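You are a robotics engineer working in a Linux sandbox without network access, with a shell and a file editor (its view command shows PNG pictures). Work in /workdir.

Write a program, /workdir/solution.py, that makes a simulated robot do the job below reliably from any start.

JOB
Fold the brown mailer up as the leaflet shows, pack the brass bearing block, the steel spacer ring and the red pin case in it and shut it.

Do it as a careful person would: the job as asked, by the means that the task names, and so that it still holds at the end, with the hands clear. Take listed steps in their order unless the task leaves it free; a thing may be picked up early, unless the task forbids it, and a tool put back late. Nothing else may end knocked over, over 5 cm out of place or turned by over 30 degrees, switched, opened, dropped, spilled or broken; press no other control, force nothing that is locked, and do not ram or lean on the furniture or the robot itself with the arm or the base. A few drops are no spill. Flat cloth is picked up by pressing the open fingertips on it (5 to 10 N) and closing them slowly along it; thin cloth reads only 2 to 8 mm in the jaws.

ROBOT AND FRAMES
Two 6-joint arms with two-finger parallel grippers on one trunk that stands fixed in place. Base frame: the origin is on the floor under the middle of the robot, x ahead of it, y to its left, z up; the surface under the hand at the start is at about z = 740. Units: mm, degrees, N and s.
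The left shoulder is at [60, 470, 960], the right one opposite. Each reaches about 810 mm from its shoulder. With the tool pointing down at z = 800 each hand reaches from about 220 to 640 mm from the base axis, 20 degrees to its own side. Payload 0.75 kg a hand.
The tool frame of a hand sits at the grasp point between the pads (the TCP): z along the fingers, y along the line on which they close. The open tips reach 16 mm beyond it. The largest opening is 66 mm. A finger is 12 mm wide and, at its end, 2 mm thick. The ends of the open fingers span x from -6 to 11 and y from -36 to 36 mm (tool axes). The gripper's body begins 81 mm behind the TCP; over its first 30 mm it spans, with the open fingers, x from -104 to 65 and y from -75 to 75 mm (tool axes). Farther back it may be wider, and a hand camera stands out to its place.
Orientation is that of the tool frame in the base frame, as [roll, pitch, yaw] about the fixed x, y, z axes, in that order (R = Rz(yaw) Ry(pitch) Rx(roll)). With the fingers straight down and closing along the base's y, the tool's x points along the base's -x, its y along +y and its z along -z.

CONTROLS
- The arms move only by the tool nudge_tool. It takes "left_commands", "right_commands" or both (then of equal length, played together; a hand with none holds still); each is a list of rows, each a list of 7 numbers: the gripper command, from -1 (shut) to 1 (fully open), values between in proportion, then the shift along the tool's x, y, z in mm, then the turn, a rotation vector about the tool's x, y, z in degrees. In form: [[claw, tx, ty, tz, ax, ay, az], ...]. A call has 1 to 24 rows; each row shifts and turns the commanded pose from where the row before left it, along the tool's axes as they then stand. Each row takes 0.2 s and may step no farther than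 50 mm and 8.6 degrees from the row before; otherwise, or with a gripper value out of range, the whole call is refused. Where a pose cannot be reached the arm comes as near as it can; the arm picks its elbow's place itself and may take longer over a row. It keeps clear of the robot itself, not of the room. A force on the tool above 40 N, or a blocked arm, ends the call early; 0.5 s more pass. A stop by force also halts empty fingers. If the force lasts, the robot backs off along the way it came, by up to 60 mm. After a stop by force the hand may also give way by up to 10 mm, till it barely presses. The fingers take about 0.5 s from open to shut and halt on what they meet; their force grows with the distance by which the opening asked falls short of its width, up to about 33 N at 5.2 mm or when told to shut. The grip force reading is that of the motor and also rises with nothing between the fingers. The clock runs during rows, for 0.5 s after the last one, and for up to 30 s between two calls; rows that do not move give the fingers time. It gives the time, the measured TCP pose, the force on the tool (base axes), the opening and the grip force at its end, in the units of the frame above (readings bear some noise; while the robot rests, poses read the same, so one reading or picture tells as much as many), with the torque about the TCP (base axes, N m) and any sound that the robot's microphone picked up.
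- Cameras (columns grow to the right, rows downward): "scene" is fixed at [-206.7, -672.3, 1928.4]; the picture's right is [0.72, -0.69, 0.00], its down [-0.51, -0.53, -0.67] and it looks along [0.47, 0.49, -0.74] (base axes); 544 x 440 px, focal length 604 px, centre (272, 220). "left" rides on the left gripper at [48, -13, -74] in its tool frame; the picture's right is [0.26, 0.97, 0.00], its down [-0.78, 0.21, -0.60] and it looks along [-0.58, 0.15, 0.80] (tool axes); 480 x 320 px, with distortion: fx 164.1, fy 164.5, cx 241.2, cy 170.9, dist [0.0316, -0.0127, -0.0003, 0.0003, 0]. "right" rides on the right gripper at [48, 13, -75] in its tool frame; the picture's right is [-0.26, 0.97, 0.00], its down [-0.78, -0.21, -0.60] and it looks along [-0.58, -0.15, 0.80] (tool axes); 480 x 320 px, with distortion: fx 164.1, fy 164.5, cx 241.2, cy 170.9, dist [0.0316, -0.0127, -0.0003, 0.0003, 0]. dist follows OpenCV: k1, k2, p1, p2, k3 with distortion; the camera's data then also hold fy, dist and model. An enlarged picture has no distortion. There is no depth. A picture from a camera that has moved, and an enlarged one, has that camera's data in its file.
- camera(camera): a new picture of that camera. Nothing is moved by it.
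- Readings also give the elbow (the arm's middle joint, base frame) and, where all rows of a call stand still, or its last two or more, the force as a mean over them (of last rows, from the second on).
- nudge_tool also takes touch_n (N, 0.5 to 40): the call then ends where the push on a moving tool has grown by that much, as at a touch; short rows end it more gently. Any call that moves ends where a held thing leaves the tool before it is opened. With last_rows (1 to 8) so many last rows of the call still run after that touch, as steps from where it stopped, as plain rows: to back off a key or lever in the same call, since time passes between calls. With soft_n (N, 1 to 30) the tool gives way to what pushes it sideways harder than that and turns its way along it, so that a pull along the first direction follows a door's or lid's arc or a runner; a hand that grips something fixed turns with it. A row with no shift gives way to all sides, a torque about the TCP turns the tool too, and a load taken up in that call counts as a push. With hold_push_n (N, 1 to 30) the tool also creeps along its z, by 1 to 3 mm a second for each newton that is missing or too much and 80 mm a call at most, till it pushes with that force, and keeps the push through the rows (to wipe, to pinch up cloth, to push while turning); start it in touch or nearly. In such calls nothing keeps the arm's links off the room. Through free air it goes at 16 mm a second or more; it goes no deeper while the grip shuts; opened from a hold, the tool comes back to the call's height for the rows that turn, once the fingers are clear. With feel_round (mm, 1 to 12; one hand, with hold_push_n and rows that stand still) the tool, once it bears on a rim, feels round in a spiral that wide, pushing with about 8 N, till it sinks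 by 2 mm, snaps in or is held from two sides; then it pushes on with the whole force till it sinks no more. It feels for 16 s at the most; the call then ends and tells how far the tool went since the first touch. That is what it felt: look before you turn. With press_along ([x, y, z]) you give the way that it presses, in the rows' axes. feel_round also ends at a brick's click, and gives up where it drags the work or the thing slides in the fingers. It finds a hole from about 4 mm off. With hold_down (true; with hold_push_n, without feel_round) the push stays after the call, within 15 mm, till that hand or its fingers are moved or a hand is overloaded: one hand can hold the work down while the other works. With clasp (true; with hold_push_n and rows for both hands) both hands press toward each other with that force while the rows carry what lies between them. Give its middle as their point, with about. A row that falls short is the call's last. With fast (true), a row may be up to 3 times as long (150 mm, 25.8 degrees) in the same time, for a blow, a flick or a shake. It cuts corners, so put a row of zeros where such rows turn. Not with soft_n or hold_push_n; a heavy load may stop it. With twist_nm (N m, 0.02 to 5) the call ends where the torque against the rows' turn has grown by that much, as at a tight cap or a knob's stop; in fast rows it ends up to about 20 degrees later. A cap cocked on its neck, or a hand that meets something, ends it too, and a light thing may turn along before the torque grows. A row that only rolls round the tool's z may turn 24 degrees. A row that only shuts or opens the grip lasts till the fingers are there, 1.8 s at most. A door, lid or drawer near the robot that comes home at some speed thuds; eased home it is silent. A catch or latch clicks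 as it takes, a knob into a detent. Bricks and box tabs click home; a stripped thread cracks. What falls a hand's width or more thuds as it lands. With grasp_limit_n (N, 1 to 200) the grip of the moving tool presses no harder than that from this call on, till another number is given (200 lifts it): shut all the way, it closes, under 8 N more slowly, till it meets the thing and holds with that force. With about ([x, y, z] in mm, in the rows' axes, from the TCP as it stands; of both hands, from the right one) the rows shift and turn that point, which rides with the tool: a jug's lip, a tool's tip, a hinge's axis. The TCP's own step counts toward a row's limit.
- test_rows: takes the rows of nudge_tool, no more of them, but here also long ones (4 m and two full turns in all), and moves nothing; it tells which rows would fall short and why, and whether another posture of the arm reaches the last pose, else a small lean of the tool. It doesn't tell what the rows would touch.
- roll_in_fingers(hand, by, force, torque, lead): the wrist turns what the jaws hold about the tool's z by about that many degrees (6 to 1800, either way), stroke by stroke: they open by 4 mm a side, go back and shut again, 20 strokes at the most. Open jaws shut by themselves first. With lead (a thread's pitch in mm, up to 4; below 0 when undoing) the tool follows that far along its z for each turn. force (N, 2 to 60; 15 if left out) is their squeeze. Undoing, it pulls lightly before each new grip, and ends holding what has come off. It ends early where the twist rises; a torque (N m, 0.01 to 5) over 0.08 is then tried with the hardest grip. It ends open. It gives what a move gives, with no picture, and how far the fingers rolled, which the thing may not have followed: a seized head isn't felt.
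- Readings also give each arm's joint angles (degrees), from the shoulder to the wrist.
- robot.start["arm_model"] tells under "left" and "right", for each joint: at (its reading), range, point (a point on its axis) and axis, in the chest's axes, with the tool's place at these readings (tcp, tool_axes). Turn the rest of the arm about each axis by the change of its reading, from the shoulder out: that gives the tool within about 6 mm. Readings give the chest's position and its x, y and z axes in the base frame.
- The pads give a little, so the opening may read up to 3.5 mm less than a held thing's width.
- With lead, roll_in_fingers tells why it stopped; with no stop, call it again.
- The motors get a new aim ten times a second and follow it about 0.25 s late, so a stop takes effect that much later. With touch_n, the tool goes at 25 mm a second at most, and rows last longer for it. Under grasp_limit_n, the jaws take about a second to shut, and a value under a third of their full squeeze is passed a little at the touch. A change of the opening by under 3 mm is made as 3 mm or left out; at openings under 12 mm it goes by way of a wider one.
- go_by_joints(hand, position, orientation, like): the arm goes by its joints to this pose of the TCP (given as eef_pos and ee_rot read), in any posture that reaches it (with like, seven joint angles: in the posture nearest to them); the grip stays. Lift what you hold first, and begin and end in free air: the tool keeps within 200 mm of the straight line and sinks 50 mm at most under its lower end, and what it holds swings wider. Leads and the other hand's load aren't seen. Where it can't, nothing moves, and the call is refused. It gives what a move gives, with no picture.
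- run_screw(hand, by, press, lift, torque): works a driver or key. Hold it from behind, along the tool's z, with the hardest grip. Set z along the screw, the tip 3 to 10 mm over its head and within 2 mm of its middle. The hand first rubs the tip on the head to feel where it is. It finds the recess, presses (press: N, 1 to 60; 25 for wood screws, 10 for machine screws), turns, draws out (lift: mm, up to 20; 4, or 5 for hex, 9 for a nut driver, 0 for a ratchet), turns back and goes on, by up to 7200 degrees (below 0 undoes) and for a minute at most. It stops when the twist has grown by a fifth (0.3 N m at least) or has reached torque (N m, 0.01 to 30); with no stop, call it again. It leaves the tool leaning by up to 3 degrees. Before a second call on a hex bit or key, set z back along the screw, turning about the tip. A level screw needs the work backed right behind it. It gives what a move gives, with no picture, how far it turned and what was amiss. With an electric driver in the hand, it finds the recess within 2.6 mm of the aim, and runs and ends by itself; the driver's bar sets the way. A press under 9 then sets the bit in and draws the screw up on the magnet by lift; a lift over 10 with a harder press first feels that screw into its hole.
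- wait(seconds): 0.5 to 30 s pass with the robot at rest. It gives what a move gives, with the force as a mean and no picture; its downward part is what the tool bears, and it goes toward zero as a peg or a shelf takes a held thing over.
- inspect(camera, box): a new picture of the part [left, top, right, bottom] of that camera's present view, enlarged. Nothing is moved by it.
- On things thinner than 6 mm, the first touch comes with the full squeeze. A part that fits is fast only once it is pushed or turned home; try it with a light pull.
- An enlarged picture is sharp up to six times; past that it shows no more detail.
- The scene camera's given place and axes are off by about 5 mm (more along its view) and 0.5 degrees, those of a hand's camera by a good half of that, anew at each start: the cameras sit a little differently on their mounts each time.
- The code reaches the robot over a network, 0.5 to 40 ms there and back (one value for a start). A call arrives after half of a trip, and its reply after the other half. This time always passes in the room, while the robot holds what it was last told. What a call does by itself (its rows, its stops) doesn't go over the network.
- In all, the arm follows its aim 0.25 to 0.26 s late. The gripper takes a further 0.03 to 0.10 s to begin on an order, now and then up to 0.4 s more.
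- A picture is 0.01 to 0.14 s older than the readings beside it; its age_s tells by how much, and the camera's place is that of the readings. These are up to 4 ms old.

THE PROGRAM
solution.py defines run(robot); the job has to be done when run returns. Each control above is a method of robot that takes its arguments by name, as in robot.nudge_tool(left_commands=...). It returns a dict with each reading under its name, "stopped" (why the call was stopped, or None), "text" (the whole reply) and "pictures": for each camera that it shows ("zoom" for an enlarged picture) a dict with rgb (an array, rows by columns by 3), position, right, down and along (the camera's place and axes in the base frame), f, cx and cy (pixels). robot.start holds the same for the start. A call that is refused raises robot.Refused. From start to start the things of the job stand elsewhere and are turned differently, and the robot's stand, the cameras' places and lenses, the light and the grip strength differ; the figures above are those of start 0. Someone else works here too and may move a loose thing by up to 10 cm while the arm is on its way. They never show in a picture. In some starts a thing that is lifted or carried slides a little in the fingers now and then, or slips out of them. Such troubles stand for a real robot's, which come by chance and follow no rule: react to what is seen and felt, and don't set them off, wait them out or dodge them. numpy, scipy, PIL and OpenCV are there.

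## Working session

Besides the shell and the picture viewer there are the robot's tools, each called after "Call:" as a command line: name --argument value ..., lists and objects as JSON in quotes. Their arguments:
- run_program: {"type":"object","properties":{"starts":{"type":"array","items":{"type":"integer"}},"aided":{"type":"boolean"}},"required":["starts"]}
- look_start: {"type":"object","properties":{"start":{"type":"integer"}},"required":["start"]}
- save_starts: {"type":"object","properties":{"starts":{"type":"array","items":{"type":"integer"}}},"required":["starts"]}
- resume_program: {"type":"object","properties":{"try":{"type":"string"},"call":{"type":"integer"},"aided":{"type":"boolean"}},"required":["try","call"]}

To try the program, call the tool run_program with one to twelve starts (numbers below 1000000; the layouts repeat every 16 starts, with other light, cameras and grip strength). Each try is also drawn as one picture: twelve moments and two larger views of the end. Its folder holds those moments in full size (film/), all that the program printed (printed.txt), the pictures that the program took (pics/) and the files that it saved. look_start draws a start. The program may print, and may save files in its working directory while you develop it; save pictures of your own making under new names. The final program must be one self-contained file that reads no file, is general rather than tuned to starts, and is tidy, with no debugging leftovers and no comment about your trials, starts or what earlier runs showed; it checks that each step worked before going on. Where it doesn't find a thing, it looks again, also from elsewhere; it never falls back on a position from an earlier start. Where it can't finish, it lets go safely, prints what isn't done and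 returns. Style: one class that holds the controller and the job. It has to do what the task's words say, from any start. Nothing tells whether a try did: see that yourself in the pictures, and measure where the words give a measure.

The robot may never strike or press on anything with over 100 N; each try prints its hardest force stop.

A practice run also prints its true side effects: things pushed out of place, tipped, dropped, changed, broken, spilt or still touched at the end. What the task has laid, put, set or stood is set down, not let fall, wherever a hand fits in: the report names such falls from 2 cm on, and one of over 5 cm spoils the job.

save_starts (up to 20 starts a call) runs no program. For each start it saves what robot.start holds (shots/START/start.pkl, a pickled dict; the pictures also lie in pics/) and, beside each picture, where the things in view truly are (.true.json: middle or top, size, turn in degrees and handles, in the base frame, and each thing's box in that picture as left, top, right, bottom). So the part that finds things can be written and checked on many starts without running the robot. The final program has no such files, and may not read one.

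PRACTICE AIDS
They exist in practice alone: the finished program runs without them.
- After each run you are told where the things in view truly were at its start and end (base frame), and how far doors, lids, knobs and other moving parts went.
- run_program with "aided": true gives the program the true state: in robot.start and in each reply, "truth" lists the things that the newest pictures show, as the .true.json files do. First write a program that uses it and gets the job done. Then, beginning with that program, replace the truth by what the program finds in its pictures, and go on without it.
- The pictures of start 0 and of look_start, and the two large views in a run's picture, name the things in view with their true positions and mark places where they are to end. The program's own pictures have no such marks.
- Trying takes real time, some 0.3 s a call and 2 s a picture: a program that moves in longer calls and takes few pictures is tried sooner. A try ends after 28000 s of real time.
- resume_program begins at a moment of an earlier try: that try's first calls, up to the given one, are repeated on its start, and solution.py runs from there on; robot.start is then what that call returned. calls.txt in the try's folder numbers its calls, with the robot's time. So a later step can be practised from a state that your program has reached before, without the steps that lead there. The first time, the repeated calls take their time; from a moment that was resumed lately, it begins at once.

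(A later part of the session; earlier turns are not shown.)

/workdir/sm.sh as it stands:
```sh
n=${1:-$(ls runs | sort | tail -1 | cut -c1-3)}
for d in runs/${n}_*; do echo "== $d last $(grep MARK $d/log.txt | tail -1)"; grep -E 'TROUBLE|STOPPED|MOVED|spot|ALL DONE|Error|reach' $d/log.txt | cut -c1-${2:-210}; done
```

Call:
run_program --starts '[1,4,8,9,12,13]' --aided true

```text
start 1: the program ran to its end; ended at 308 s after 235 calls; force stops 0; side effects: sample box is still touched; picture: runs/051_start1/film.png
truly, at the start (base frame, mm): brown mailer middle [312.0, -20.0, 741.0], turned -117.0 degrees; brass bearing block middle [464.0, -342.0, 748.0], turned 156.0 degrees; brown mailer inside top [316.0, -22.0, 743.0], turned -117.0 degrees; steel spacer ring middle [529.0, 169.0, 748.0], turned 120.0 degrees; red pin case middle [362.0, 301.0, 749.0], turned -96.0 degrees; brown mailer left inner wall middle [415.0, 179.0, 741.0], turned to 0.0 degrees (shut 90.0, open 0.0); brown mailer left wall top middle [397.0, 144.0, 741.0], turned to 0.0 degrees (shut 90.0, open 0.0); brown mailer left outer wall middle [379.0, 108.0, 741.0], turned to 0.0 degrees (shut 90.0, open 0.0); brown mailer left front ear middle [284.0, 146.0, 741.0], turned to -0.0 degrees (shut 90.0, open 0.0); brown mailer left back ear middle [464.0, 53.0, 741.0], turned to 0.0 degrees (shut 90.0, open 0.0); brown mailer front wall middle [221.0, 27.0, 741.0], turned to 0.0 degrees (shut 90.0, open 0.0); brown mailer right outer wall middle [246.0, -149.0, 741.0], turned to -0.0 degrees (shut 90.0, open 0.0); brown mailer right wall top middle [228.0, -185.0, 741.0], turned to 0.0 degrees (shut 90.0, open 0.0); brown mailer right front ear middle [160.0, -94.0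, 741.0], turned to -0.0 degrees (shut 90.0, open 0.0); brown mailer right back ear middle [341.0, -187.0, 741.0], turned to 0.0 degrees (shut 90.0, open 0.0); brown mailer back wall middle [404.0, -68.0, 741.0], turned to -0.0 degrees (shut 90.0, open 0.0)
truly, at the end (base frame, mm): brown mailer middle [480.0, -14.0, 741.0], turned -89.0 degrees; brass bearing block middle [467.0, -437.0, 748.0], turned 40.0 degrees; brown mailer inside top [484.0, -14.0, 743.0], turned -89.0 degrees; steel spacer ring middle [473.0, 434.0, 748.0], turned 140.0 degrees; red pin case middle [321.0, 434.0, 749.0], turned -40.0 degrees; brown mailer right outer wall middle [481.0, -159.0, 741.0], turned to 0.0 degrees (shut 90.0, open 0.0); brown mailer right back ear middle [558.0, -148.0, 775.0], turned to -1.1 degrees (shut 90.0, open 0.0); brown mailer front wall middle [377.0, -15.0, 742.0], turned to 0.2 degrees (shut 90.0, open 0.0); brown mailer right wall top middle [481.0, -199.0, 742.0], turned to 0.1 degrees (shut 90.0, open 0.0); brown mailer back wall middle [556.0, -13.0, 777.0], turned to 74.1 degrees (shut 90.0, open 0.0); brown mailer right inner wall middle [482.0, -238.0, 742.0], turned to -0.1 degrees (shut 90.0, open 0.0); brown mailer right front ear middle [379.0, -150.0, 742.0], turned to 0.7 degrees (shut 90.0, open 0.0); brown mailer left front ear middle [377.0, 120.0, 742.0], turned to 0.4 degrees (shut 90.0, open 0.0); brown mailer right lid wing middle [585.0, -138.0, 875.0], turned to 1.4 degrees (shut 90.0, open 0.0); brown mailer lid middle [584.0, -13.0, 874.0], turned to -0.3 degrees (shut 90.0, open 0.0); brown mailer left outer wall middle [478.0, 131.0, 742.0], turned to 0.1 degrees (shut 90.0, open 0.0)
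truly, parts that move: brown mailer left inner wall turns from 90 (shut) to 0 (open) degrees: 0 at the start, 0 to 0.2 on the way, 0.1 at the end; brown mailer left wall top turns from 90 (shut) to 0 (open) degrees: 0 at the start, -0.2 to 0.3 on the way, -0.2 at the end; brown mailer left outer wall turns from 90 (shut) to 0 (open) degrees: 0 at the start, 0 to 0.6 on the way, 0.1 at the end; brown mailer left front ear turns from 90 (shut) to 0 (open) degrees: -0 at the start, -0 to 0.6 on the way, 0.4 at the end; brown mailer left back ear turns from 90 (shut) to 0 (open) degrees: 0 at the start, -9.2 to 0.4 on the way, -1 at the end; brown mailer front wall turns from 90 (shut) to 0 (open) degrees: 0 at the start, 0 to 0.5 on the way, 0.2 at the end; brown mailer right outer wall turns from 90 (shut) to 0 (open) degrees: -0 at the start, -0 to 4.5 on the way, 0 at the end; brown mailer right wall top turns from 90 (shut) to 0 (open) degrees: 0 at the start, 0 to 0.3 on the way, 0.1 at the end

start 4: the program ran to its end; ended at 933 s after 632 calls; force stops 0; side effects: none; picture: runs/051_start4/film.png
truly, at the start (base frame, mm): brown mailer middle [270.0, 2.0, 741.0], turned -77.0 degrees; brass bearing block middle [349.0, -355.0, 748.0], turned 102.0 degrees; brown mailer inside top [274.0, 3.0, 743.0], turned -77.0 degrees; steel spacer ring middle [420.0, 278.0, 748.0], turned -100.0 degrees; red pin case middle [428.0, 399.0, 749.0], turned 162.0 degrees; brown mailer right back ear middle [400.0, -106.0, 741.0], turned to 0.0 degrees (shut 90.0, open 0.0); brown mailer back wall middle [370.0, 26.0, 741.0], turned to -0.0 degrees (shut 90.0, open 0.0); brown mailer right outer wall middle [303.0, -139.0, 741.0], turned to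 -0.0 degrees (shut 90.0, open 0.0); brown mailer right wall top middle [313.0, -178.0, 741.0], turned to 0.0 degrees (shut 90.0, open 0.0); brown mailer right lid wing middle [498.0, -72.0, 741.0], turned to 0.0 degrees (shut 90.0, open 0.0); brown mailer lid middle [469.0, 49.0, 741.0], turned to -0.0 degrees (shut 90.0, open 0.0); brown mailer right inner wall middle [322.0, -216.0, 741.0], turned to 0.0 degrees (shut 90.0, open 0.0); brown mailer left lid wing middle [441.0, 170.0, 741.0], turned to 0.0 degrees (shut 90.0, open 0.0); brown mailer left back ear middle [337.0, 157.0, 741.0], turned to 0.0 degrees (shut 90.0, open 0.0); brown mailer right front ear middle [202.0, -153.0, 741.0], turned to -0.0 degrees (shut 90.0, open 0.0); brown mailer front wall middle [170.0, -22.0, 741.0], turned to 0.0 degrees (shut 90.0, open 0.0)
truly, at the end (base frame, mm): brown mailer lid middle [503.0, -224.0, 813.0], turned to 90.5 degrees (shut 90.0, open 0.0); brown mailer tuck flap middle [459.0, -271.0, 778.0], turned to 89.2 degrees (shut 90.0, open 0.0); brown mailer front wall middle [457.0, -274.0, 778.0], turned to 89.4 degrees (shut 90.0, open 0.0); brown mailer right wall top middle [581.0, -296.0, 815.0], turned to 75.6 degrees (shut 90.0, open 0.0); brown mailer left wall top middle [425.0, -153.0, 815.0], turned to 86.1 degrees (shut 90.0, open 0.0); brown mailer right lid wing middle [569.0, -285.0, 786.0], turned to 103.9 degrees (shut 90.0, open 0.0); brown mailer right inner wall middle [571.0, -287.0, 782.0], turned to 90.0 degrees (shut 90.0, open 0.0); brown mailer left lid wing middle [431.0, -158.0, 785.0], turned to 88.3 degrees (shut 90.0, open 0.0); brown mailer right outer wall middle [583.0, -298.0, 778.0], turned to 89.0 degrees (shut 90.0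, open 0.0); brown mailer left inner wall middle [427.0, -155.0, 779.0], turned to 94.2 degrees (shut 90.0, open 0.0); brown mailer left outer wall middle [422.0, -151.0, 778.0], turned to 89.7 degrees (shut 90.0, open 0.0); brown mailer back wall middle [547.0, -176.0, 778.0], turned to 90.9 degrees (shut 90.0, open 0.0); leaflet middle [743.0, -27.0, 873.0], turned -90.0 degrees
truly, parts that move: brown mailer right back ear turns from 90 (shut) to 0 (open) degrees: 0 at the start, -2 to 135.5 on the way, 89.6 at the end; brown mailer back wall turns from 90 (shut) to 0 (open) degrees: -0 at the start, -0 to 140.3 on the way, 90.9 at the end; brown mailer right outer wall turns from 90 (shut) to 0 (open) degrees: -0 at the start, -0 to 90.4 on the way, 89 at the end; brown mailer right wall top turns from 90 (shut) to 0 (open) degrees: 0 at the start, -0.1 to 98 on the way, 75.6 at the end; brown mailer right lid wing turns from 90 (shut) to 0 (open) degrees: 0 at the start, -0.8 to 115.6 on the way, 103.9 at the end; brown mailer lid turns from 90 (shut) to 0 (open) degrees: -0 at the start, -1.8 to 91 on the way, 90.5 at the end; brown mailer right inner wall turns from 90 (shut) to 0 (open) degrees: 0 at the start, -0.1 to 115.9 on the way, 90 at the end; brown mailer left lid wing turns from 90 (shut) to 0 (open) degrees: 0 at the start, 0 to 114.4 on the way, 88.3 at the end

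start 8: the program ran to its end; ended at 287 s after 210 calls; force stops 0; side effects: sample box is still touched; picture: runs/051_start8/film.png
truly, at the start (base frame, mm): brown mailer middle [288.0, 120.0, 741.0], turned -124.0 degrees; brass bearing block middle [440.0, -244.0, 748.0], turned -80.0 degrees; brown mailer inside top [292.0, 117.0, 743.0], turned -124.0 degrees; steel spacer ring middle [519.0, 308.0, 748.0], turned -100.0 degrees; red pin case middle [529.0, 464.0, 749.0], turned -14.0 degrees; brown mailer left front ear middle [280.0, 288.0, 741.0], turned to -0.0 degrees (shut 90.0, open 0.0); brown mailer left wall top middle [392.0, 272.0, 741.0], turned to 0.0 degrees (shut 90.0, open 0.0); brown mailer left inner wall middle [414.0, 305.0, 741.0], turned to 0.0 degrees (shut 90.0, open 0.0); brown mailer left outer wall middle [370.0, 240.0, 741.0], turned to 0.0 degrees (shut 90.0, open 0.0); brown mailer right back ear middle [296.0, -49.0, 741.0], turned to 0.0 degrees (shut 90.0, open 0.0); brown mailer right outer wall middle [207.0, 0.0, 741.0], turned to -0.0 degrees (shut 90.0, open 0.0); brown mailer right wall top middle [184.0, -33.0, 741.0], turned to 0.0 degrees (shut 90.0, open 0.0); brown mailer left back ear middle [448.0, 174.0, 741.0], turned to 0.0 degrees (shut 90.0, open 0.0); brown mailer back wall middle [374.0, 62.0, 741.0], turned to -0.0 degrees (shut 90.0, open 0.0); brown mailer front wall middle [203.0, 177.0, 741.0], turned to 0.0 degrees (shut 90.0, open 0.0); brown mailer right inner wall middle [162.0, -66.0, 741.0], turned to 0.0 degrees (shut 90.0, open 0.0)
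truly, at the end (base frame, mm): brown mailer middle [469.0, -15.0, 741.0], turned -89.0 degrees; brass bearing block middle [462.0, -441.0, 748.0], turned -141.0 degrees; brown mailer inside top [473.0, -15.0, 743.0], turned -89.0 degrees; steel spacer ring middle [375.0, 436.0, 748.0], turned -80.0 degrees; red pin case middle [529.0, 464.0, 749.0], turned -14.0 degrees; brown mailer right outer wall middle [471.0, -160.0, 742.0], turned to 0.1 degrees (shut 90.0, open 0.0); brown mailer right back ear middle [548.0, -149.0, 775.0], turned to -1.1 degrees (shut 90.0, open 0.0); brown mailer front wall middle [366.0, -17.0, 742.0], turned to 0.2 degrees (shut 90.0, open 0.0); brown mailer right wall top middle [472.0, -200.0, 742.0], turned to -0.0 degrees (shut 90.0, open 0.0); brown mailer back wall middle [546.0, -14.0, 777.0], turned to 73.4 degrees (shut 90.0, open 0.0); brown mailer right inner wall middle [473.0, -239.0, 742.0], turned to -0.0 degrees (shut 90.0, open 0.0); brown mailer left front ear middle [364.0, 118.0, 742.0], turned to 0.3 degrees (shut 90.0, open 0.0); brown mailer right front ear middle [370.0, -152.0, 742.0], turned to 0.7 degrees (shut 90.0, open 0.0); brown mailer right lid wing middle [576.0, -138.0, 875.0], turned to 1.3 degrees (shut 90.0, open 0.0); brown mailer lid middle [574.0, -13.0, 874.0], turned to 0.4 degrees (shut 90.0, open 0.0); brown mailer left outer wall middle [466.0, 130.0, 742.0], turned to 0.2 degrees (shut 90.0, open 0.0)
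truly, parts that move: brown mailer left front ear turns from 90 (shut) to 0 (open) degrees: -0 at the start, -0 to 0.3 on the way, 0.3 at the end; brown mailer left wall top turns from 90 (shut) to 0 (open) degrees: 0 at the start, -0.3 to 0 on the way, -0.3 at the end; brown mailer left inner wall turns from 90 (shut) to 0 (open) degrees: 0 at the start, -0.1 to 0 on the way, -0.1 at the end; brown mailer left outer wall turns from 90 (shut) to 0 (open) degrees: 0 at the start, 0 to 0.6 on the way, 0.2 at the end; brown mailer right back ear turns from 90 (shut) to 0 (open) degrees: 0 at the start, -1.1 to 1.8 on the way, -1.1 at the end; brown mailer right outer wall turns from 90 (shut) to 0 (open) degrees: -0 at the start, -0 to 3.3 on the way, 0.1 at the end; brown mailer right wall top turns from 90 (shut) to 0 (open) degrees: 0 at the start, 0 to 0.1 on the way, -0 at the end; brown mailer left back ear turns from 90 (shut) to 0 (open) degrees: 0 at the start, -7.8 to 0.1 on the way, -1 at the end

start 9: the program ran to its end; ended at 310 s after 235 calls; force stops 0; side effects: sample box is still touched; sample box front is still touched; picture: runs/051_start9/film.png
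truly, at the start (base frame, mm): brown mailer middle [239.0, 14.0, 741.0], turned -99.0 degrees; brass bearing block middle [422.0, -299.0, 748.0], turned -86.0 degrees; brown mailer inside top [243.0, 14.0, 743.0], turned -99.0 degrees; steel spacer ring middle [438.0, 245.0, 748.0], turned 109.0 degrees; red pin case middle [574.0, 275.0, 749.0], turned 143.0 degrees; brown mailer left back ear middle [360.0, 132.0, 741.0], turned to 0.0 degrees (shut 90.0, open 0.0); brown mailer left inner wall middle [273.0, 236.0, 741.0], turned to 0.0 degrees (shut 90.0, open 0.0); brown mailer left wall top middle [267.0, 197.0, 741.0], turned to 0.0 degrees (shut 90.0, open 0.0); brown mailer left outer wall middle [261.0, 157.0, 741.0], turned to 0.0 degrees (shut 90.0, open 0.0); brown mailer left lid wing middle [461.0, 107.0, 741.0], turned to 0.0 degrees (shut 90.0, open 0.0); brown mailer left front ear middle [159.0, 163.0, 741.0], turned to -0.0 degrees (shut 90.0, open 0.0); brown mailer back wall middle [341.0, -1.0, 741.0], turned to -0.0 degrees (shut 90.0, open 0.0); brown mailer lid middle [441.0, -16.0, 741.0], turned to -0.0 degrees (shut 90.0, open 0.0); brown mailer right back ear middle [320.0, -135.0, 741.0], turned to 0.0 degrees (shut 90.0, open 0.0); brown mailer right outer wall middle [218.0, -129.0, 741.0], turned to -0.0 degrees (shut 90.0, open 0.0); brown mailer right wall top middle [212.0, -169.0, 741.0], turned to 0.0 degrees (shut 90.0, open 0.0)
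truly, at the end (base frame, mm): brown mailer middle [459.0, 3.0, 741.0], turned -88.0 degrees; brass bearing block middle [465.0, -437.0, 748.0], turned -140.0 degrees; brown mailer inside top [463.0, 3.0, 743.0], turned -88.0 degrees; steel spacer ring middle [466.0, 434.0, 748.0], turned 127.0 degrees; red pin case middle [315.0, 434.0, 749.0], turned 140.0 degrees; brown mailer front wall middle [356.0, 0.0, 744.0], turned to 3.3 degrees (shut 90.0, open 0.0); brown mailer back wall middle [535.0, 6.0, 777.0], turned to 74.3 degrees (shut 90.0, open 0.0); brown mailer right outer wall middle [463.0, -142.0, 742.0], turned to 0.0 degrees (shut 90.0, open 0.0); brown mailer left front ear middle [353.0, 135.0, 744.0], turned to 0.8 degrees (shut 90.0, open 0.0); brown mailer right front ear middle [362.0, -135.0, 744.0], turned to 0.7 degrees (shut 90.0, open 0.0); brown mailer right back ear middle [540.0, -129.0, 775.0], turned to -1.0 degrees (shut 90.0, open 0.0); brown mailer right wall top middle [465.0, -182.0, 742.0], turned to 0.0 degrees (shut 90.0, open 0.0); brown mailer lid middle [562.0, 7.0, 874.0], turned to 0.4 degrees (shut 90.0, open 0.0); brown mailer left outer wall middle [454.0, 148.0, 742.0], turned to 0.6 degrees (shut 90.0, open 0.0); brown mailer right inner wall middle [466.0, -221.0, 742.0], turned to -0.1 degrees (shut 90.0, open 0.0); brown mailer right lid wing middle [566.0, -118.0, 875.0], turned to 0.1 degrees (shut 90.0, open 0.0)
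truly, parts that move: brown mailer left back ear turns from 90 (shut) to 0 (open) degrees: 0 at the start, -8.5 to 0.6 on the way, -1 at the end; brown mailer left inner wall turns from 90 (shut) to 0 (open) degrees: 0 at the start, 0 to 0.6 on the way, 0.2 at the end; brown mailer left wall top turns from 90 (shut) to 0 (open) degrees: 0 at the start, 0 to 0.7 on the way, 0.2 at the end; brown mailer left outer wall turns from 90 (shut) to 0 (open) degrees: 0 at the start, 0 to 0.6 on the way, 0.6 at the end; brown mailer left lid wing turns from 90 (shut) to 0 (open) degrees: 0 at the start, 0 to 32.5 on the way, 8.8 at the end; brown mailer left front ear turns from 90 (shut) to 0 (open) degrees: -0 at the start, -0 to 1 on the way, 0.8 at the end; brown mailer back wall turns from 90 (shut) to 0 (open) degrees: -0 at the start, -0 to 140.1 on the way, 74.3 at the end; brown mailer lid turns from 90 (shut) to 0 (open) degrees: -0 at the start, -0 to 12.2 on the way, 0.4 at the end

start 12: the program ran to its end; ended at 610 s after 396 calls; force stops 0; side effects: sample box front is still touched; picture: runs/051_start12/film.png
truly, at the start (base frame, mm): brown mailer middle [288.0, 14.0, 741.0], turned -64.0 degrees; brass bearing block middle [637.0, -364.0, 748.0], turned 38.0 degrees; brown mailer inside top [292.0, 16.0, 743.0], turned -64.0 degrees; steel spacer ring middle [700.0, 220.0, 748.0], turned 75.0 degrees; red pin case middle [548.0, 296.0, 749.0], turned 180.0 degrees; brown mailer left lid wing middle [419.0, 216.0, 741.0], turned to 0.0 degrees (shut 90.0, open 0.0); brown mailer left back ear middle [321.0, 180.0, 741.0], turned to 0.0 degrees (shut 90.0, open 0.0); brown mailer right outer wall middle [351.0, -116.0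, 741.0], turned to -0.0 degrees (shut 90.0, open 0.0); brown mailer right wall top middle [368.0, -152.0, 741.0], turned to 0.0 degrees (shut 90.0, open 0.0); brown mailer right front ear middle [255.0, -151.0, 741.0], turned to -0.0 degrees (shut 90.0, open 0.0); brown mailer right inner wall middle [385.0, -188.0, 741.0], turned to 0.0 degrees (shut 90.0, open 0.0); brown mailer back wall middle [381.0, 59.0, 741.0], turned to -0.0 degrees (shut 90.0, open 0.0); brown mailer lid middle [473.0, 103.0, 741.0], turned to -0.0 degrees (shut 90.0, open 0.0); brown mailer right back ear middle [439.0, -63.0, 741.0], turned to 0.0 degrees (shut 90.0, open 0.0); brown mailer left outer wall middle [225.0, 145.0, 741.0], turned to 0.0 degrees (shut 90.0, open 0.0); brown mailer left wall top middle [208.0, 181.0, 741.0], turned to 0.0 degrees (shut 90.0, open 0.0)
truly, at the end (base frame, mm): brown mailer middle [447.0, -2.0, 742.0], turned -90.0 degrees; brass bearing block middle [466.0, -434.0, 748.0], turned 40.0 degrees; brown mailer inside top [451.0, -2.0, 743.0], turned -90.0 degrees; steel spacer ring middle [474.0, 435.0, 748.0], turned 75.0 degrees; red pin case middle [321.0, 433.0, 749.0], turned -41.0 degrees; brown mailer right front ear middle [411.0, -110.0, 776.0], turned to 82.5 degrees (shut 90.0, open 0.0); brown mailer front wall middle [381.0, -2.0, 778.0], turned to 91.4 degrees (shut 90.0, open 0.0); brown mailer right outer wall middle [446.0, -147.0, 742.0], turned to 0.1 degrees (shut 90.0, open 0.0); brown mailer right back ear middle [496.0, -113.0, 784.0], turned to 78.4 degrees (shut 90.0, open 0.0); brown mailer left inner wall middle [448.0, 222.0, 742.0], turned to -0.1 degrees (shut 90.0, open 0.0); brown mailer left wall top middle [448.0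, 183.0, 742.0], turned to 0.1 degrees (shut 90.0, open 0.0); brown mailer right wall top middle [446.0, -187.0, 742.0], turned to -0.1 degrees (shut 90.0, open 0.0); brown mailer back wall middle [525.0, -2.0, 776.0], turned to 71.2 degrees (shut 90.0, open 0.0); brown mailer left front ear middle [411.0, 109.0, 776.0], turned to 79.5 degrees (shut 90.0, open 0.0); brown mailer left outer wall middle [448.0, 143.0, 742.0], turned to 0.0 degrees (shut 90.0, open 0.0); brown mailer right inner wall middle [446.0, -226.0, 742.0], turned to -0.1 degrees (shut 90.0, open 0.0)
truly, parts that move: brown mailer left lid wing turns from 90 (shut) to 0 (open) degrees: 0 at the start, 0 to 34.4 on the way, 8.8 at the end; brown mailer left back ear turns from 90 (shut) to 0 (open) degrees: 0 at the start, -8.7 to 133 on the way, 77.3 at the end; brown mailer right outer wall turns from 90 (shut) to 0 (open) degrees: -0 at the start, -0 to 3.2 on the way, 0.1 at the end; brown mailer right wall top turns from 90 (shut) to 0 (open) degrees: 0 at the start, -0.2 to 0 on the way, -0.1 at the end; brown mailer right front ear turns from 90 (shut) to 0 (open) degrees: -0 at the start, -4.7 to 141.5 on the way, 82.5 at the end; brown mailer right inner wall turns from 90 (shut) to 0 (open) degrees: 0 at the start, -0.1 to 0 on the way, -0.1 at the end; brown mailer back wall turns from 90 (shut) to 0 (open) degrees: -0 at the start, -0 to 97.8 on the way, 71.2 at the end; brown mailer lid turns from 90 (shut) to 0 (open) degrees: -0 at the start, -0 to 12.6 on the way, 0.2 at the end

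start 13: the program ran to its end; ended at 284 s after 211 calls; force stops 0; side effects: none; picture: runs/051_start13/film.png
truly, at the start (base frame, mm): brown mailer middle [296.0, 87.0, 741.0], turned -106.0 degrees; brass bearing block middle [647.0, -284.0, 748.0], turned 22.0 degrees; brown mailer inside top [300.0, 86.0, 743.0], turned -106.0 degrees; steel spacer ring middle [267.0, 323.0, 748.0], turned -50.0 degrees; red pin case middle [517.0, 284.0, 749.0], turned 82.0 degrees; brown mailer right outer wall middle [257.0, -52.0, 741.0], turned to -0.0 degrees (shut 90.0, open 0.0); brown mailer right wall top middle [247.0, -91.0, 741.0], turned to 0.0 degrees (shut 90.0, open 0.0); brown mailer right back ear middle [358.0, -70.0, 741.0], turned to 0.0 degrees (shut 90.0, open 0.0); brown mailer left inner wall middle [357.0, 303.0, 741.0], turned to 0.0 degrees (shut 90.0, open 0.0); brown mailer left wall top middle [346.0, 266.0, 741.0], turned to 0.0 degrees (shut 90.0, open 0.0); brown mailer left outer wall middle [335.0, 227.0, 741.0], turned to 0.0 degrees (shut 90.0, open 0.0); brown mailer right inner wall middle [236.0, -128.0, 741.0], turned to 0.0 degrees (shut 90.0, open 0.0); brown mailer right front ear middle [162.0, -15.0, 741.0], turned to -0.0 degrees (shut 90.0, open 0.0); brown mailer back wall middle [396.0, 60.0, 741.0], turned to -0.0 degrees (shut 90.0, open 0.0); brown mailer left front ear middle [235.0, 245.0, 741.0], turned to -0.0 degrees (shut 90.0, open 0.0); brown mailer left back ear middle [431.0, 190.0, 741.0], turned to 0.0 degrees (shut 90.0, open 0.0)
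truly, at the end (base frame, mm): brown mailer middle [404.0, -232.0, 748.0], turned -35.0 degrees; brass bearing block middle [463.0, -435.0, 748.0], turned 40.0 degrees; brown mailer inside top [406.0, -229.0, 749.0], turned -35.0 degrees; red pin case middle [315.0, 436.0, 749.0], turned 141.0 degrees; brown mailer lid middle [474.0, -133.0, 868.0], turned to -0.2 degrees (shut 90.0, open 0.0); brown mailer right lid wing middle [579.0, -197.0, 865.0], turned to -18.1 degrees (shut 90.0, open 0.0); brown mailer tuck flap middle [497.0, -101.0, 958.0], turned to 0.2 degrees (shut 90.0, open 0.0); brown mailer back wall middle [451.0, -166.0, 775.0], turned to 71.7 degrees (shut 90.0, open 0.0); brown mailer right back ear middle [561.0, -244.0, 774.0], turned to -1.2 degrees (shut 90.0, open 0.0); brown mailer right outer wall middle [523.0, -315.0, 748.0], turned to 0.7 degrees (shut 90.0, open 0.0); brown mailer front wall middle [345.0, -316.0, 758.0], turned to 1.2 degrees (shut 90.0, open 0.0); brown mailer right front ear middle [456.0, -393.0, 758.0], turned to 0.6 degrees (shut 90.0, open 0.0); brown mailer left lid wing middle [370.0, -65.0, 871.0], turned to 10.6 degrees (shut 90.0, open 0.0); brown mailer right wall top middle [555.0, -338.0, 748.0], turned to 0.1 degrees (shut 90.0, open 0.0); brown mailer right inner wall middle [587.0, -361.0, 749.0], turned to 0.6 degrees (shut 90.0, open 0.0); brown mailer left back ear middle [340.0, -88.0, 774.0], turned to -1.3 degrees (shut 90.0, open 0.0)
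truly, parts that move: brown mailer right outer wall turns from 90 (shut) to 0 (open) degrees: -0 at the start, -9.6 to 3 on the way, 0.7 at the end; brown mailer right wall top turns from 90 (shut) to 0 (open) degrees: 0 at the start, -0.9 to 0.7 on the way, 0.1 at the end; brown mailer right back ear turns from 90 (shut) to 0 (open) degrees: 0 at the start, -1.2 to 1.6 on the way, -1.2 at the end; brown mailer left inner wall turns from 90 (shut) to 0 (open) degrees: 0 at the start, 0 to 0.1 on the way, 0 at the end; brown mailer left wall top turns from 90 (shut) to 0 (open) degrees: 0 at the start, -0.2 to 0.1 on the way, -0.2 at the end; brown mailer left outer wall turns from 90 (shut) to 0 (open) degrees: 0 at the start, 0 to 2 on the way, 2 at the end; brown mailer right inner wall turns from 90 (shut) to 0 (open) degrees: 0 at the start, -0.1 to 0.6 on the way, 0.6 at the end; brown mailer right front ear turns from 90 (shut) to 0 (open) degrees: -0 at the start, -0 to 2.7 on the way, 0.6 at the end
```

```bash
cd /workdir; bash sm.sh; for s in 1 8 9 13; do echo "-- $s"; sed -n '/MARK 5 /,$p' runs/051_start$s/log.txt | cut -c1-190 | head -12; done
```

```text
== runs/051_start1 last MARK 5 169 t 227.0
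TROUBLE 6 raise the front wall : the front panel stands at 1 degrees @ ['raise_front:860', 'require:712']
TROUBLE 6 raise the front wall : the front panel stands at 1 degrees @ ['raise_front:860', 'require:712']
== runs/051_start12 last MARK 8 326 t 506.0
   MOVED 77 red p [548.0, 296.0, 749.0] [579.0, 289.0, 749.0] 179.0 0
   MOVED 78 red p [579.0, 289.0, 749.0] [629.0, 277.0, 749.0] 179.0 0
TROUBLE 6 raise the front wall : the front panel stands at -0 degrees @ ['raise_front:860', 'require:712']
TROUBLE 9 fold the left side wall : the left outer panel stands at 1 degrees @ ['fold_side:1021', 'raise_side:963', 'require:712']
TROUBLE 9 fold the left side wall : the left outer panel stands at 1 degrees @ ['fold_side:1021', 'raise_side:963', 'require:712']
== runs/051_start13 last MARK 5 171 t 236.2
TROUBLE 6 raise the front wall : the front panel stands at 0 degrees @ ['raise_front:860', 'require:712']
== runs/051_start4 last MARK 19 631 t 932.7
TROUBLE 6 raise the front wall : the front panel stands at 2 degrees @ ['raise_front:860', 'require:712']
   spot 480 red p False [464.2  44.2  -3. ] [464.0, 55.0, 752.0] -3.0 0
   MOVED 532 red p [464.0, 55.0, 752.0] [476.0, 53.0, 752.0] -3.0 0
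   MOVED 591 red p [477.0, 54.0, 752.0] [465.0, 56.0, 752.0] -3.0 0
   MOVED 618 steel [437.0, 6.0, 751.0] [431.0, -36.0, 760.0] -23.0 6
   MOVED 625 steel [430.0, -39.0, 761.0] [497.0, -206.0, 783.0] -16.0 38
   MOVED 626 steel [497.0, -206.0, 783.0] [451.0, -199.0, 751.0] 33.0 0
ALL DONE ('steel', [-18.0, 55.0, 11.0], 0) ('brass', [84.0, 164.0, 11.0], 0) ('red p', [162.0, 234.0, 12.0], 0)
== runs/051_start8 last MARK 5 145 t 204.6
TROUBLE 6 raise the front wall : the front panel stands at -0 degrees @ ['raise_front:860', 'require:712']
TROUBLE 6 raise the front wall : the front panel stands at -1 degrees @ ['raise_front:860', 'require:712']
== runs/051_start9 last MARK 5 193 t 264.2
   NOTE 207 left hand out of reach, approached as far as the arm can row 10 (row 10: the arm would meet the other arm; short by 10.0 mm and 1.0 degrees)
TROUBLE 6 raise the front wall : a move was stopped: row 10 (row 10: the arm would meet the other arm; short by 10.0 mm and 1.0 degrees) @ ['raise_front:855', 'pry:755', 'press:748']
   NOTE 233 right hand out of reach, approached as far as the arm can row 10 (row 10: the arm would meet the other arm; short by 6.0 mm and 1.0 degrees)
TROUBLE 6 raise the front wall : a move was stopped: row 10 (row 10: the arm would meet the other arm; short by 6.0 mm and 1.0 degrees) @ ['raise_front:855', 'pry:755', 'press:748']
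-- 1
MARK 5 169 t 227.0
177 fit x 473(-1~0) y 10(+2~0) yaw 5(+0~0)
182 edge      l[-107  15  8] e[-2.2 -0.5 0.7] f[-18 10 -1] g66 r[-12 -36  6] e[-3.3 1.8 -0.7] f[18 7 19] g0 box(2,-3,-1) B78 lid-0
183 pried     l[-84 28 36] e[7.  12.7 -13.5] f[-12 10 -12] g66 r[-14 -38  6] e[-5.3 0.4 -0.1] f[11 3 23] g0 box(5,-5,-3) 
195 fit x 478(-2~0) y 9(+1~0) yaw 3(+0~0) F 1(+1~1)
TROUBLE 6 raise the front wall : the front panel stands at 1 degrees @ ['raise_front:860', 'require:712']
196 all       l[-129  27  50] e[-1.9 0.1 -0.2] f[1 -5 -3] g66 r[26 -90  3] e[-0.9 1.4 0. ] f[-5 -2 19] g0 box(2,-1,-0) B76 lw9
208 fit x 470(-2~0) y -13(+2~0) yaw 4(+1~0) F -1(-1~1) B 76(-1~0) lw 10(+1~1)
216 fit x 471(-1~0) y -13(+2~0) yaw 4(+1~0)
221 edge      l[-104  16  9] e[1. 1.4 1.6] f[-15  4 -2] g66 r[-12 -39  5] e[-2.9 -0.4 -0.8] f[4 -4 23] g0 box(5,-5,-3) 
222 pried     l[-81 29 36] e[10.2 14.1 -12.8] f[-13 11 -10] g66 r[-12 -39  6] e[-2.9 -0. -0. ] f[13 6 21] g0 box(6,-5,-4) 
233 fit x 478(-2~0) y -12(+2~0) yaw 1(-0~0) F 1(+0~1)
-- 8
MARK 5 145 t 204.6
153 fit x 471(+5~0) y 14(+4~0) yaw 6(+1~0)
158 edge      l[-105  15  7] e[-0.  0.1 0.1] f[-18  8 -2] g66 r[-10 -39  6] e[-0.9 -0.5 -0.8] f[10 1 21] g0 box(-3,-4,-2) B76 lid1
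159 pried     l[-77 29 38] e[14.3 13.8 -11.3] f[-11  6 -8] g66 r[-12 -40  7] e[-2.7 -1.2 -0.7] f[6 -1 20] g0 box(0,-6,-3) 
170 fit x 479(+5~0) y 13(+4~0) yaw 3(-0~0) F -0(-0~1)
TROUBLE 6 raise the front wall : the front panel stands at -0 degrees @ ['raise_front:860', 'require:712']
171 all       l[-130  26  51] e[-0.3 0.2 0.2] f[0 -3 -1] g66 r[27 -90  5] e[2. 1.2 0.2] f[9 5 16] g0 box(-5,-3,0) B75 lw9
183 fit x 467(+4~0) y -12(+4~0) yaw 4(-0~0) F -0(-0~1) B 75(-0~0) lw 8(-1~1)
191 fit x 468(+5~0) y -11(+3~0) yaw 4(-0~0)
196 edge      l[-105  15  8] e[-0.8 -0.  0.6] f[-19  8 -3] g66 r[-10 -40  7] e[-1.5 0. -0.6] f[14 3 19] g0 box(-3,-4,-1) 
197 pried     l[-76 30 40] e[14.8 15.1 -9.3] f[-14 12 -7] g66 r[-12 -41  7] e[-3.2 -0.9 -0.4] f[6 -1 22] g0 box(-1,-5,-3) 
208 fit x 473(+4~0) y -11(+4~0) yaw 1(+0~0) F -1(-1~1)
-- 9
MARK 5 193 t 264.2
201 fit x 469(+6~0) y 11(+1~0) yaw 6(+1~0)
   NOTE 207 left hand out of reach, approached as far as the arm can row 10 (row 10: the arm would meet the other arm; short by 10.0 mm and 1.0 degrees)
TROUBLE 6 raise the front wall : a move was stopped: row 10 (row 10: the arm would meet the other arm; short by 10.0 mm and 1.0 degrees) @ ['raise_front:855', 'pry:755', 'press:748']
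208 all       l[-107  13  7] e[0. 0. 0.] f[-10 -9  0] g66 r[-10 -36  6] e[0. 0. 0.] f[4 -2 21] g0 box(-6,-1,-1) B78 lw9
220 fit x 462(+6~0) y 5(+2~0) yaw 3(+0~0) F 3(-1~1) B 74(-0~0) lw 9(+0~1)
228 fit x 462(+5~0) y 5(+1~0) yaw 3(+0~0)
   NOTE 233 right hand out of reach, approached as far as the arm can row 10 (row 10: the arm would meet the other arm; short by 6.0 mm and 1.0 degrees)
TROUBLE 6 raise the front wall : a move was stopped: row 10 (row 10: the arm would meet the other arm; short by 6.0 mm and 1.0 degrees) @ ['raise_front:855', 'pry:755', 'press:748']
234 all       l[-105  14  8] e[0. 0. 0.] f[-18  4  0] g66 r[-11 -39  6] e[0. 0. 0.] f[10 1 23] g0 box(-4,-2,-1) F3 B74 lw9
time 309.8
-- 13
MARK 5 171 t 236.2
179 fit x 472(+3~0) y 13(-0~0) yaw 6(-0~0)
186 edge      l[-106  15  6] e[-1.1 -0.4 -1.2] f[-17  5 -1] g66 r[-12 -41  6] e[-2. -1.2 -1.6] f[17 6 21] g0 box(-1,-0,-1) B76 lid0 lw10 rbe-1
187 pried     l[-77 28 35] e[14.3 13.4 -13.7] f[-10  3 -10] g66 r[-13 -41  6] e[-3.2 -1.9 -1.2] f[6 -2 23] g0 box(1,-2,-2) 
198 fit x 479(+3~0) y 11(-1~0) yaw 4(-0~0) F 0(-0~1)
TROUBLE 6 raise the front wall : the front panel stands at 0 degrees @ ['raise_front:860', 'require:712']
199 all       l[-129  27  51] e[-0.4 -0.3 1. ] f[1 -3 0] g66 r[25 -91  4] e[0.1 0.5 -1. ] f[-3 0 17] g0 box(-3,1,0) B75 lw10
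, in experiment
    def experiment(b): b.chain_steps()
                       ~~~~~~~~~~~~~^^
  File "solution.py", line 1436, in chain_steps
    if k: s.glance(*HANDS,**{h:10 for h in HINGES if 'inner' not in h and (s.shape[h]>3 or h in ('front','back'))})
```

```bash
cd /workdir; sed -n '/MARK 6 /,$p' runs/051_start4/log.txt | cut -c1-200 | grep -v -e ' down  ' -e ' set  ' -e ' over  '; echo; sed -n '/MARK 8 /,$p' runs/051_start12/log.txt | cut -c1-200 | head -8
```

```text
MARK 6 226 t 314.4
234 clamp     l[-73 54 53] e[-2.1 1.6 -1.8] f[-3 3 14] g3 box(-1,1,0) F83 B73
236 fit x 451(+2~0) y -2(-3~0) yaw -1(-1~0) F 85(+2~1)
242 front ear r[-35 -74 14] e[2.2 -2.1 -0.6] f[-6 -6 4] g0 box(-1,3,1) rfe138
249 back ear  r[35 -77 22] e[-0.5 0.3 0. ] f[-8 -6 4] g0 box(-1,3,1) B70 rfe81 rbe134
259 fit x 451(+1~0) y -1(-2~0) yaw -0(-0~0) F 84(+2~1) B 70(-0~0) rfe 85(+4~6) rbe 79(+0~1)
MARK 7 260 t 384.8
268 clamp     r[-72 -52 54] e[-0.5 0.4 -1.6] f[1 4 12] g2 box(-1,4,0) rbe79
270 fit x 451(+2~0) y 1(-3~0) yaw 0(+0~0) F 83(+0~1)
276 front ear l[-35 74 18] e[2.8 1.7 1.6] f[-7 6 4] g0 box(-2,2,-0) lfe136
283 back ear  l[35 77 24] e[-1.3 -0.7 0.5] f[-8 5 5] g0 box(-2,2,-0) lfe80 lbe133
293 fit x 451(+2~0) y 0(-3~0) yaw 0(+0~0) F 85(+2~0) B 70(-0~0) lfe 84(+4~6) lbe 80(+2~1)
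MARK 8 294 t 453.4
302 clamp     r[-63 -54 54] e[1.1 -1.6 -1.4] f[2 3 12] g2 box(1,4,0) F91 lbe78
304 fit x 452(+1~0) y 1(-3~0) yaw -0(-0~0)
309 edge      l[-18 230  7] e[2.2 5.6 0.2] f[-5 12 1] g66 r[-66 -56 54] e[0.6 -2.4 -1.8] f[-5 -10 10] g2 box(-2,2,0) 
311 pried     l[-27 183 96] e[-7.2 -13.  1. ] f[0 0 -6] g66 r[-65 -55 54] e[1. -1.2 -1.7] f[2 -1 11] g2 box(-1,3,-1) lT4 lI-2
315 fit x 452(+1~0) y 1(-3~0) yaw -1(+0~0) lO 2(+2~1) lT -0(-5~2)
316 scoop     l[-11 209 30] e[3.3 4.4 -1.2] f[-6 2 3] g66 box(1,-4,-2) lT10 lI3
317 up        l[-14 71 145] e[0.3 1.3 0.5] f[-6 6 2] g66 box(2,-4,-2) lfe90 lbe89 lO88 lT15 lI6
321 fit x 455(+1~0) y -4(-1~0) yaw -4(-1~0) lO 47(+2~1) lT 8(-0~1)
324 flat      l[-5 114 86] e[4. 2.7 7.5] f[-7 9 7] g66 box(-1,1,1) lbe97 lO90 lT45 lI24
331 fit x 456(+2~0) y -8(-4~0) yaw -3(-0~0) B 69(-1~1) F 93(+3~1)
338 lid       r[62 -79 150] e[-1.4 0.5 0.8] f[8 4 3] g2 box(-6,0,-1) B87 lid4 lbe90
340 rolled    l[-12 99 37] e[-1.1 -7.6 7.1] f[-5 6 5] g28 box(-6,0,-1) F86 lT97 lI66
342 squeezed  l[-11 96 38] e[-0.7 -11.8 10.6] f[-6 8 8] g11 box(-1,-7,1) lT69 lI111
344 back      l[-11 97 38] e[-0.9 -6.9 10.5] f[6 -10  0] g9 box(-3,-5,-1) lT60 lI119
   NOTE 345 heard click, click
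346 sheared   l[-12 101 36] e[-1.7 -12.3  9.1] f[-7 10 15] g16 box(-4,-5,0) lT80 lI100
359 fit x 454(+2~0) y -15(-3~0) yaw -3(-0~0) F 90(+2~0) B 89(+1~0) lO 90(+0~0)
MARK 9 360 t 559.0
368 fit x 453(+1~0) y -12(-3~0) yaw -3(-0~0)
374 edge      l[-12 105 39] e[0. -0.3 -0.1] f[3 4 13] g9 r[-19 -228  6] e[1.4 -4.4 -0.9] f[-3 -14  0] g66 box(-1,3,0) F88 lid1
376 pried     l[-12 105 39] e[0. -0.3 -0.1] f[0 6 12] g9 r[-25 -183  97] e[-4.7 12.6 2.6] f[0 -1 -6] g66 box(-1,3,0) rT4
380 fit x 453(+1~0) y -12(-3~0) yaw -3(-0~0) rO 0(+0~1) rT 4(-0~2)
381 scoop     r[-14 -206  31] e[-0.4 -0.9 -0.4] f[-6 -2 4] g66 box(-0,4,0) rO2 rT9 rI5
382 up        r[-12 -72 145] e[2.2 -2.4 0.4] f[-7 -6 2] g66 box(-0,4,1) rfe90 rO90 rT14 rI8
386 fit x 454(+1~0) y -10(-2~0) yaw -2(-0~0) rO 45(-45~1) rT 11(+3~1)
389 flat      r[-4 -113  82] e[5.2 -1.6 3.6] f[-5 -8 3] g66 box(-1,2,0) rbe90 rT64 rI15
391 rolled    r[-10 -102  34] e[0.7 4.5 5.1] f[-5 -7 5] g28 box(-1,2,0) rT98 rI64
393 squeezed  r[-9 -102  37] e[1.1 6.4 10.3] f[-10 -13 10] g21 box(-1,3,0) rfe92 rbe92 rT76 rI93
395 back      r[-8 -103  36] e[1.8 0.9 8.9] f[3 6 2] g9 box(-0,4,0) rfe90 rbe90 rT64 rI116
   NOTE 396 heard click, click
397 sheared   r[-8 -108  33] e[1.6 5.1 6.3] f[-7 -12 14] g18 box(-0,5,0) rT81 rI100
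410 fit x 457(+2~0) y -9(-2~0) yaw -3(+0~0) F 91(+2~0) B 89(+0~0) rO 89(-0~0)
MARK 10 411 t 632.0
417 seat      l[-12 99 75] e[-2.4 -0.9 -1.2] f[6 -3 19] g0 r[-9 -99 77] e[0.9 1.5 1. ] f[4 5 16] g0 box(-2,2,-0) B89 lT87 lI93 rT84 rI95
424 fit x 456(+1~0) y -10(-3~0) yaw -3(+0~0) F 92(+3~0) B 89(-0~0) lid 1(+1~1)
MARK 11 425 t 649.6
MARK 12 453 t 692.2
   spot 480 red p False [464.2  44.2  -3. ] [464.0, 55.0, 752.0] -3.0 0
MARK 13 492 t 734.4
MARK 14 524 t 781.2
531 pinch     l[65 70 245] e[-2.1 -1.6 2.5] f[-5 2 3] g2 box(-4,3,-0) 
   MOVED 532 red p [464.0, 55.0, 752.0] [476.0, 53.0, 752.0] -3.0 0
534 bent      l[25 69 191] e[-5. -2.6 -0.7] f[-9 4 2] g2 box(7,2,-1) F89 lid6 tk101
543 fit x 465(+1~0) y -10(-3~0) yaw -4(+0~0) lid 4(+3~0) tk 53(+5~4)
MARK 15 544 t 810.9
550 pinch     l[55 142 164] e[-1.8 -1.7 3.6] f[-5 3 2] g2 box(-1,3,-0) lid2 tk48
553 bent      l[20 81 164] e[-0.4 0.  5.4] f[-6 11 1] g2 box(-1,3,1) lw109
562 fit x 466(+2~0) y -10(-3~0) yaw -4(-1~0) lid 4(+3~0) lw 56(+0~1)
MARK 16 563 t 834.9
569 pinch     r[65 -143 164] e[1.6 1. 3.1] f[-11 -6  0] g2 box(-1,3,1) lw56
572 bent      r[22 -82 162] e[2.3 -0.9 3.1] f[-4 -10  2] g2 box(0,3,1) rw110
581 fit x 467(+1~0) y -9(-2~0) yaw -4(-1~0) lid 4(+3~0) rw 57(+1~1)
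MARK 17 582 t 859.9
588 wings     l[49 83 169] e[3.5 5.5 3.4] f[4 2 -3] g43 r[52 -83 170] e[6.7 -5.2 3.7] f[-8 -5 3] g43 box(-1,2,1) lw113 rw116
   MOVED 591 red p [477.0, 54.0, 752.0] [465.0, 56.0, 752.0] -3.0 0
601 fit x 455(+1~0) y -8(-2~0) yaw -4(+0~0) lid 45(+4~0) tk 44(-4~1) lw 89(+1~3) rw 88(+0~5)
MARK 18 602 t 892.1
608 hold      r[-59 -103  78] e[-0.8 0.5 3. ] f[-1 -1 20] g0 box(-1,2,-0) B91 lid42
610 tuck      l[-39 24 161] e[-3.3 -0.8 2.9] f[-9 12 1] g66 box(-2,1,-0) tk71 rT94 rI86
613 tuck      l[-25 24 135] e[-5.3 -1.4 2.5] f[-1 0 5] g56 box(-2,1,-0) lid45 tk106
616 tuck      l[-44 21 106] e[-4.3 -3.7 2.6] f[2 -3 4] g46 box(-2,1,-0) lid63 tk104
   MOVED 618 steel [437.0, 6.0, 751.0] [431.0, -36.0, 760.0] -23.0 6
620 90        l[-63 23 68] e[-0.6 -2.4 6. ] f[2 -3 5] g66 box(-4,-45,1) tilt6 lid88 tk92 rT90 rI90
622 press     l[-66 24 61] e[-3.1 -0.9 0.9] f[0 3 9] g66 box(-4,-45,1) tilt6 lid91 tk89
   MOVED 625 steel [430.0, -39.0, 761.0] [497.0, -206.0, 783.0] -16.0 38
   MOVED 626 steel [497.0, -206.0, 783.0] [451.0, -199.0, 751.0] 33.0 0
630 fit x 501(-1~0) y -228(-4~0) yaw 42(-6~1) lid 91(+1~1)
MARK 19 631 t 932.7
632 all       box(3,2,6) F89 B91 lid90 tk89 lfe90 lbe90 lw88 lO90 lT86 lI94 rfe90 rbe90 rw104 rO89 rT76 rI90
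ALL DONE ('steel', [-18.0, 55.0, 11.0], 0) ('brass', [84.0, 164.0, 11.0], 0) ('red p', [162.0, 234.0, 12.0], 0)
time 932.7

MARK 8 326 t 506.0
334 clamp     r[-64 -53 52] e[0.7 -1.3 -3.2] f[7 8 12] g3 box(0,-3,0) F91 lbe77
336 fit x 450(+0~0) y -1(+2~0) yaw -0(-0~0)
341 edge      l[-17 225  7] e[3.2 1. 0.2] f[-1 10 -3] g66 r[-64 -53 53] e[0.7 -1.6 -2.6] f[-1 -7 11] g3 box(-1,-3,0) 
343 pried     l[-25 183 97] e[-4.5 -12.9  1.9] f[1 1 -5] g66 r[-64 -53 52] e[0.3 -1.8 -3.7] f[-2 -6 12] g2 box(-1,-2,0) 
347 fit x 450(+1~0) y -0(+3~0) yaw -0(-0~0) lO 1(+0~1) lT -1(-1~2)
348 scoop     l[-14 204 31] e[0.4 -1.2 0.4] f[-5 2 4] g66 box(-1,-3,0) 
349 up        l[-12 68 145] e[2.3 -1.6 0.2] f[-6 4 2] g66 box(-1,-3,0) 
```

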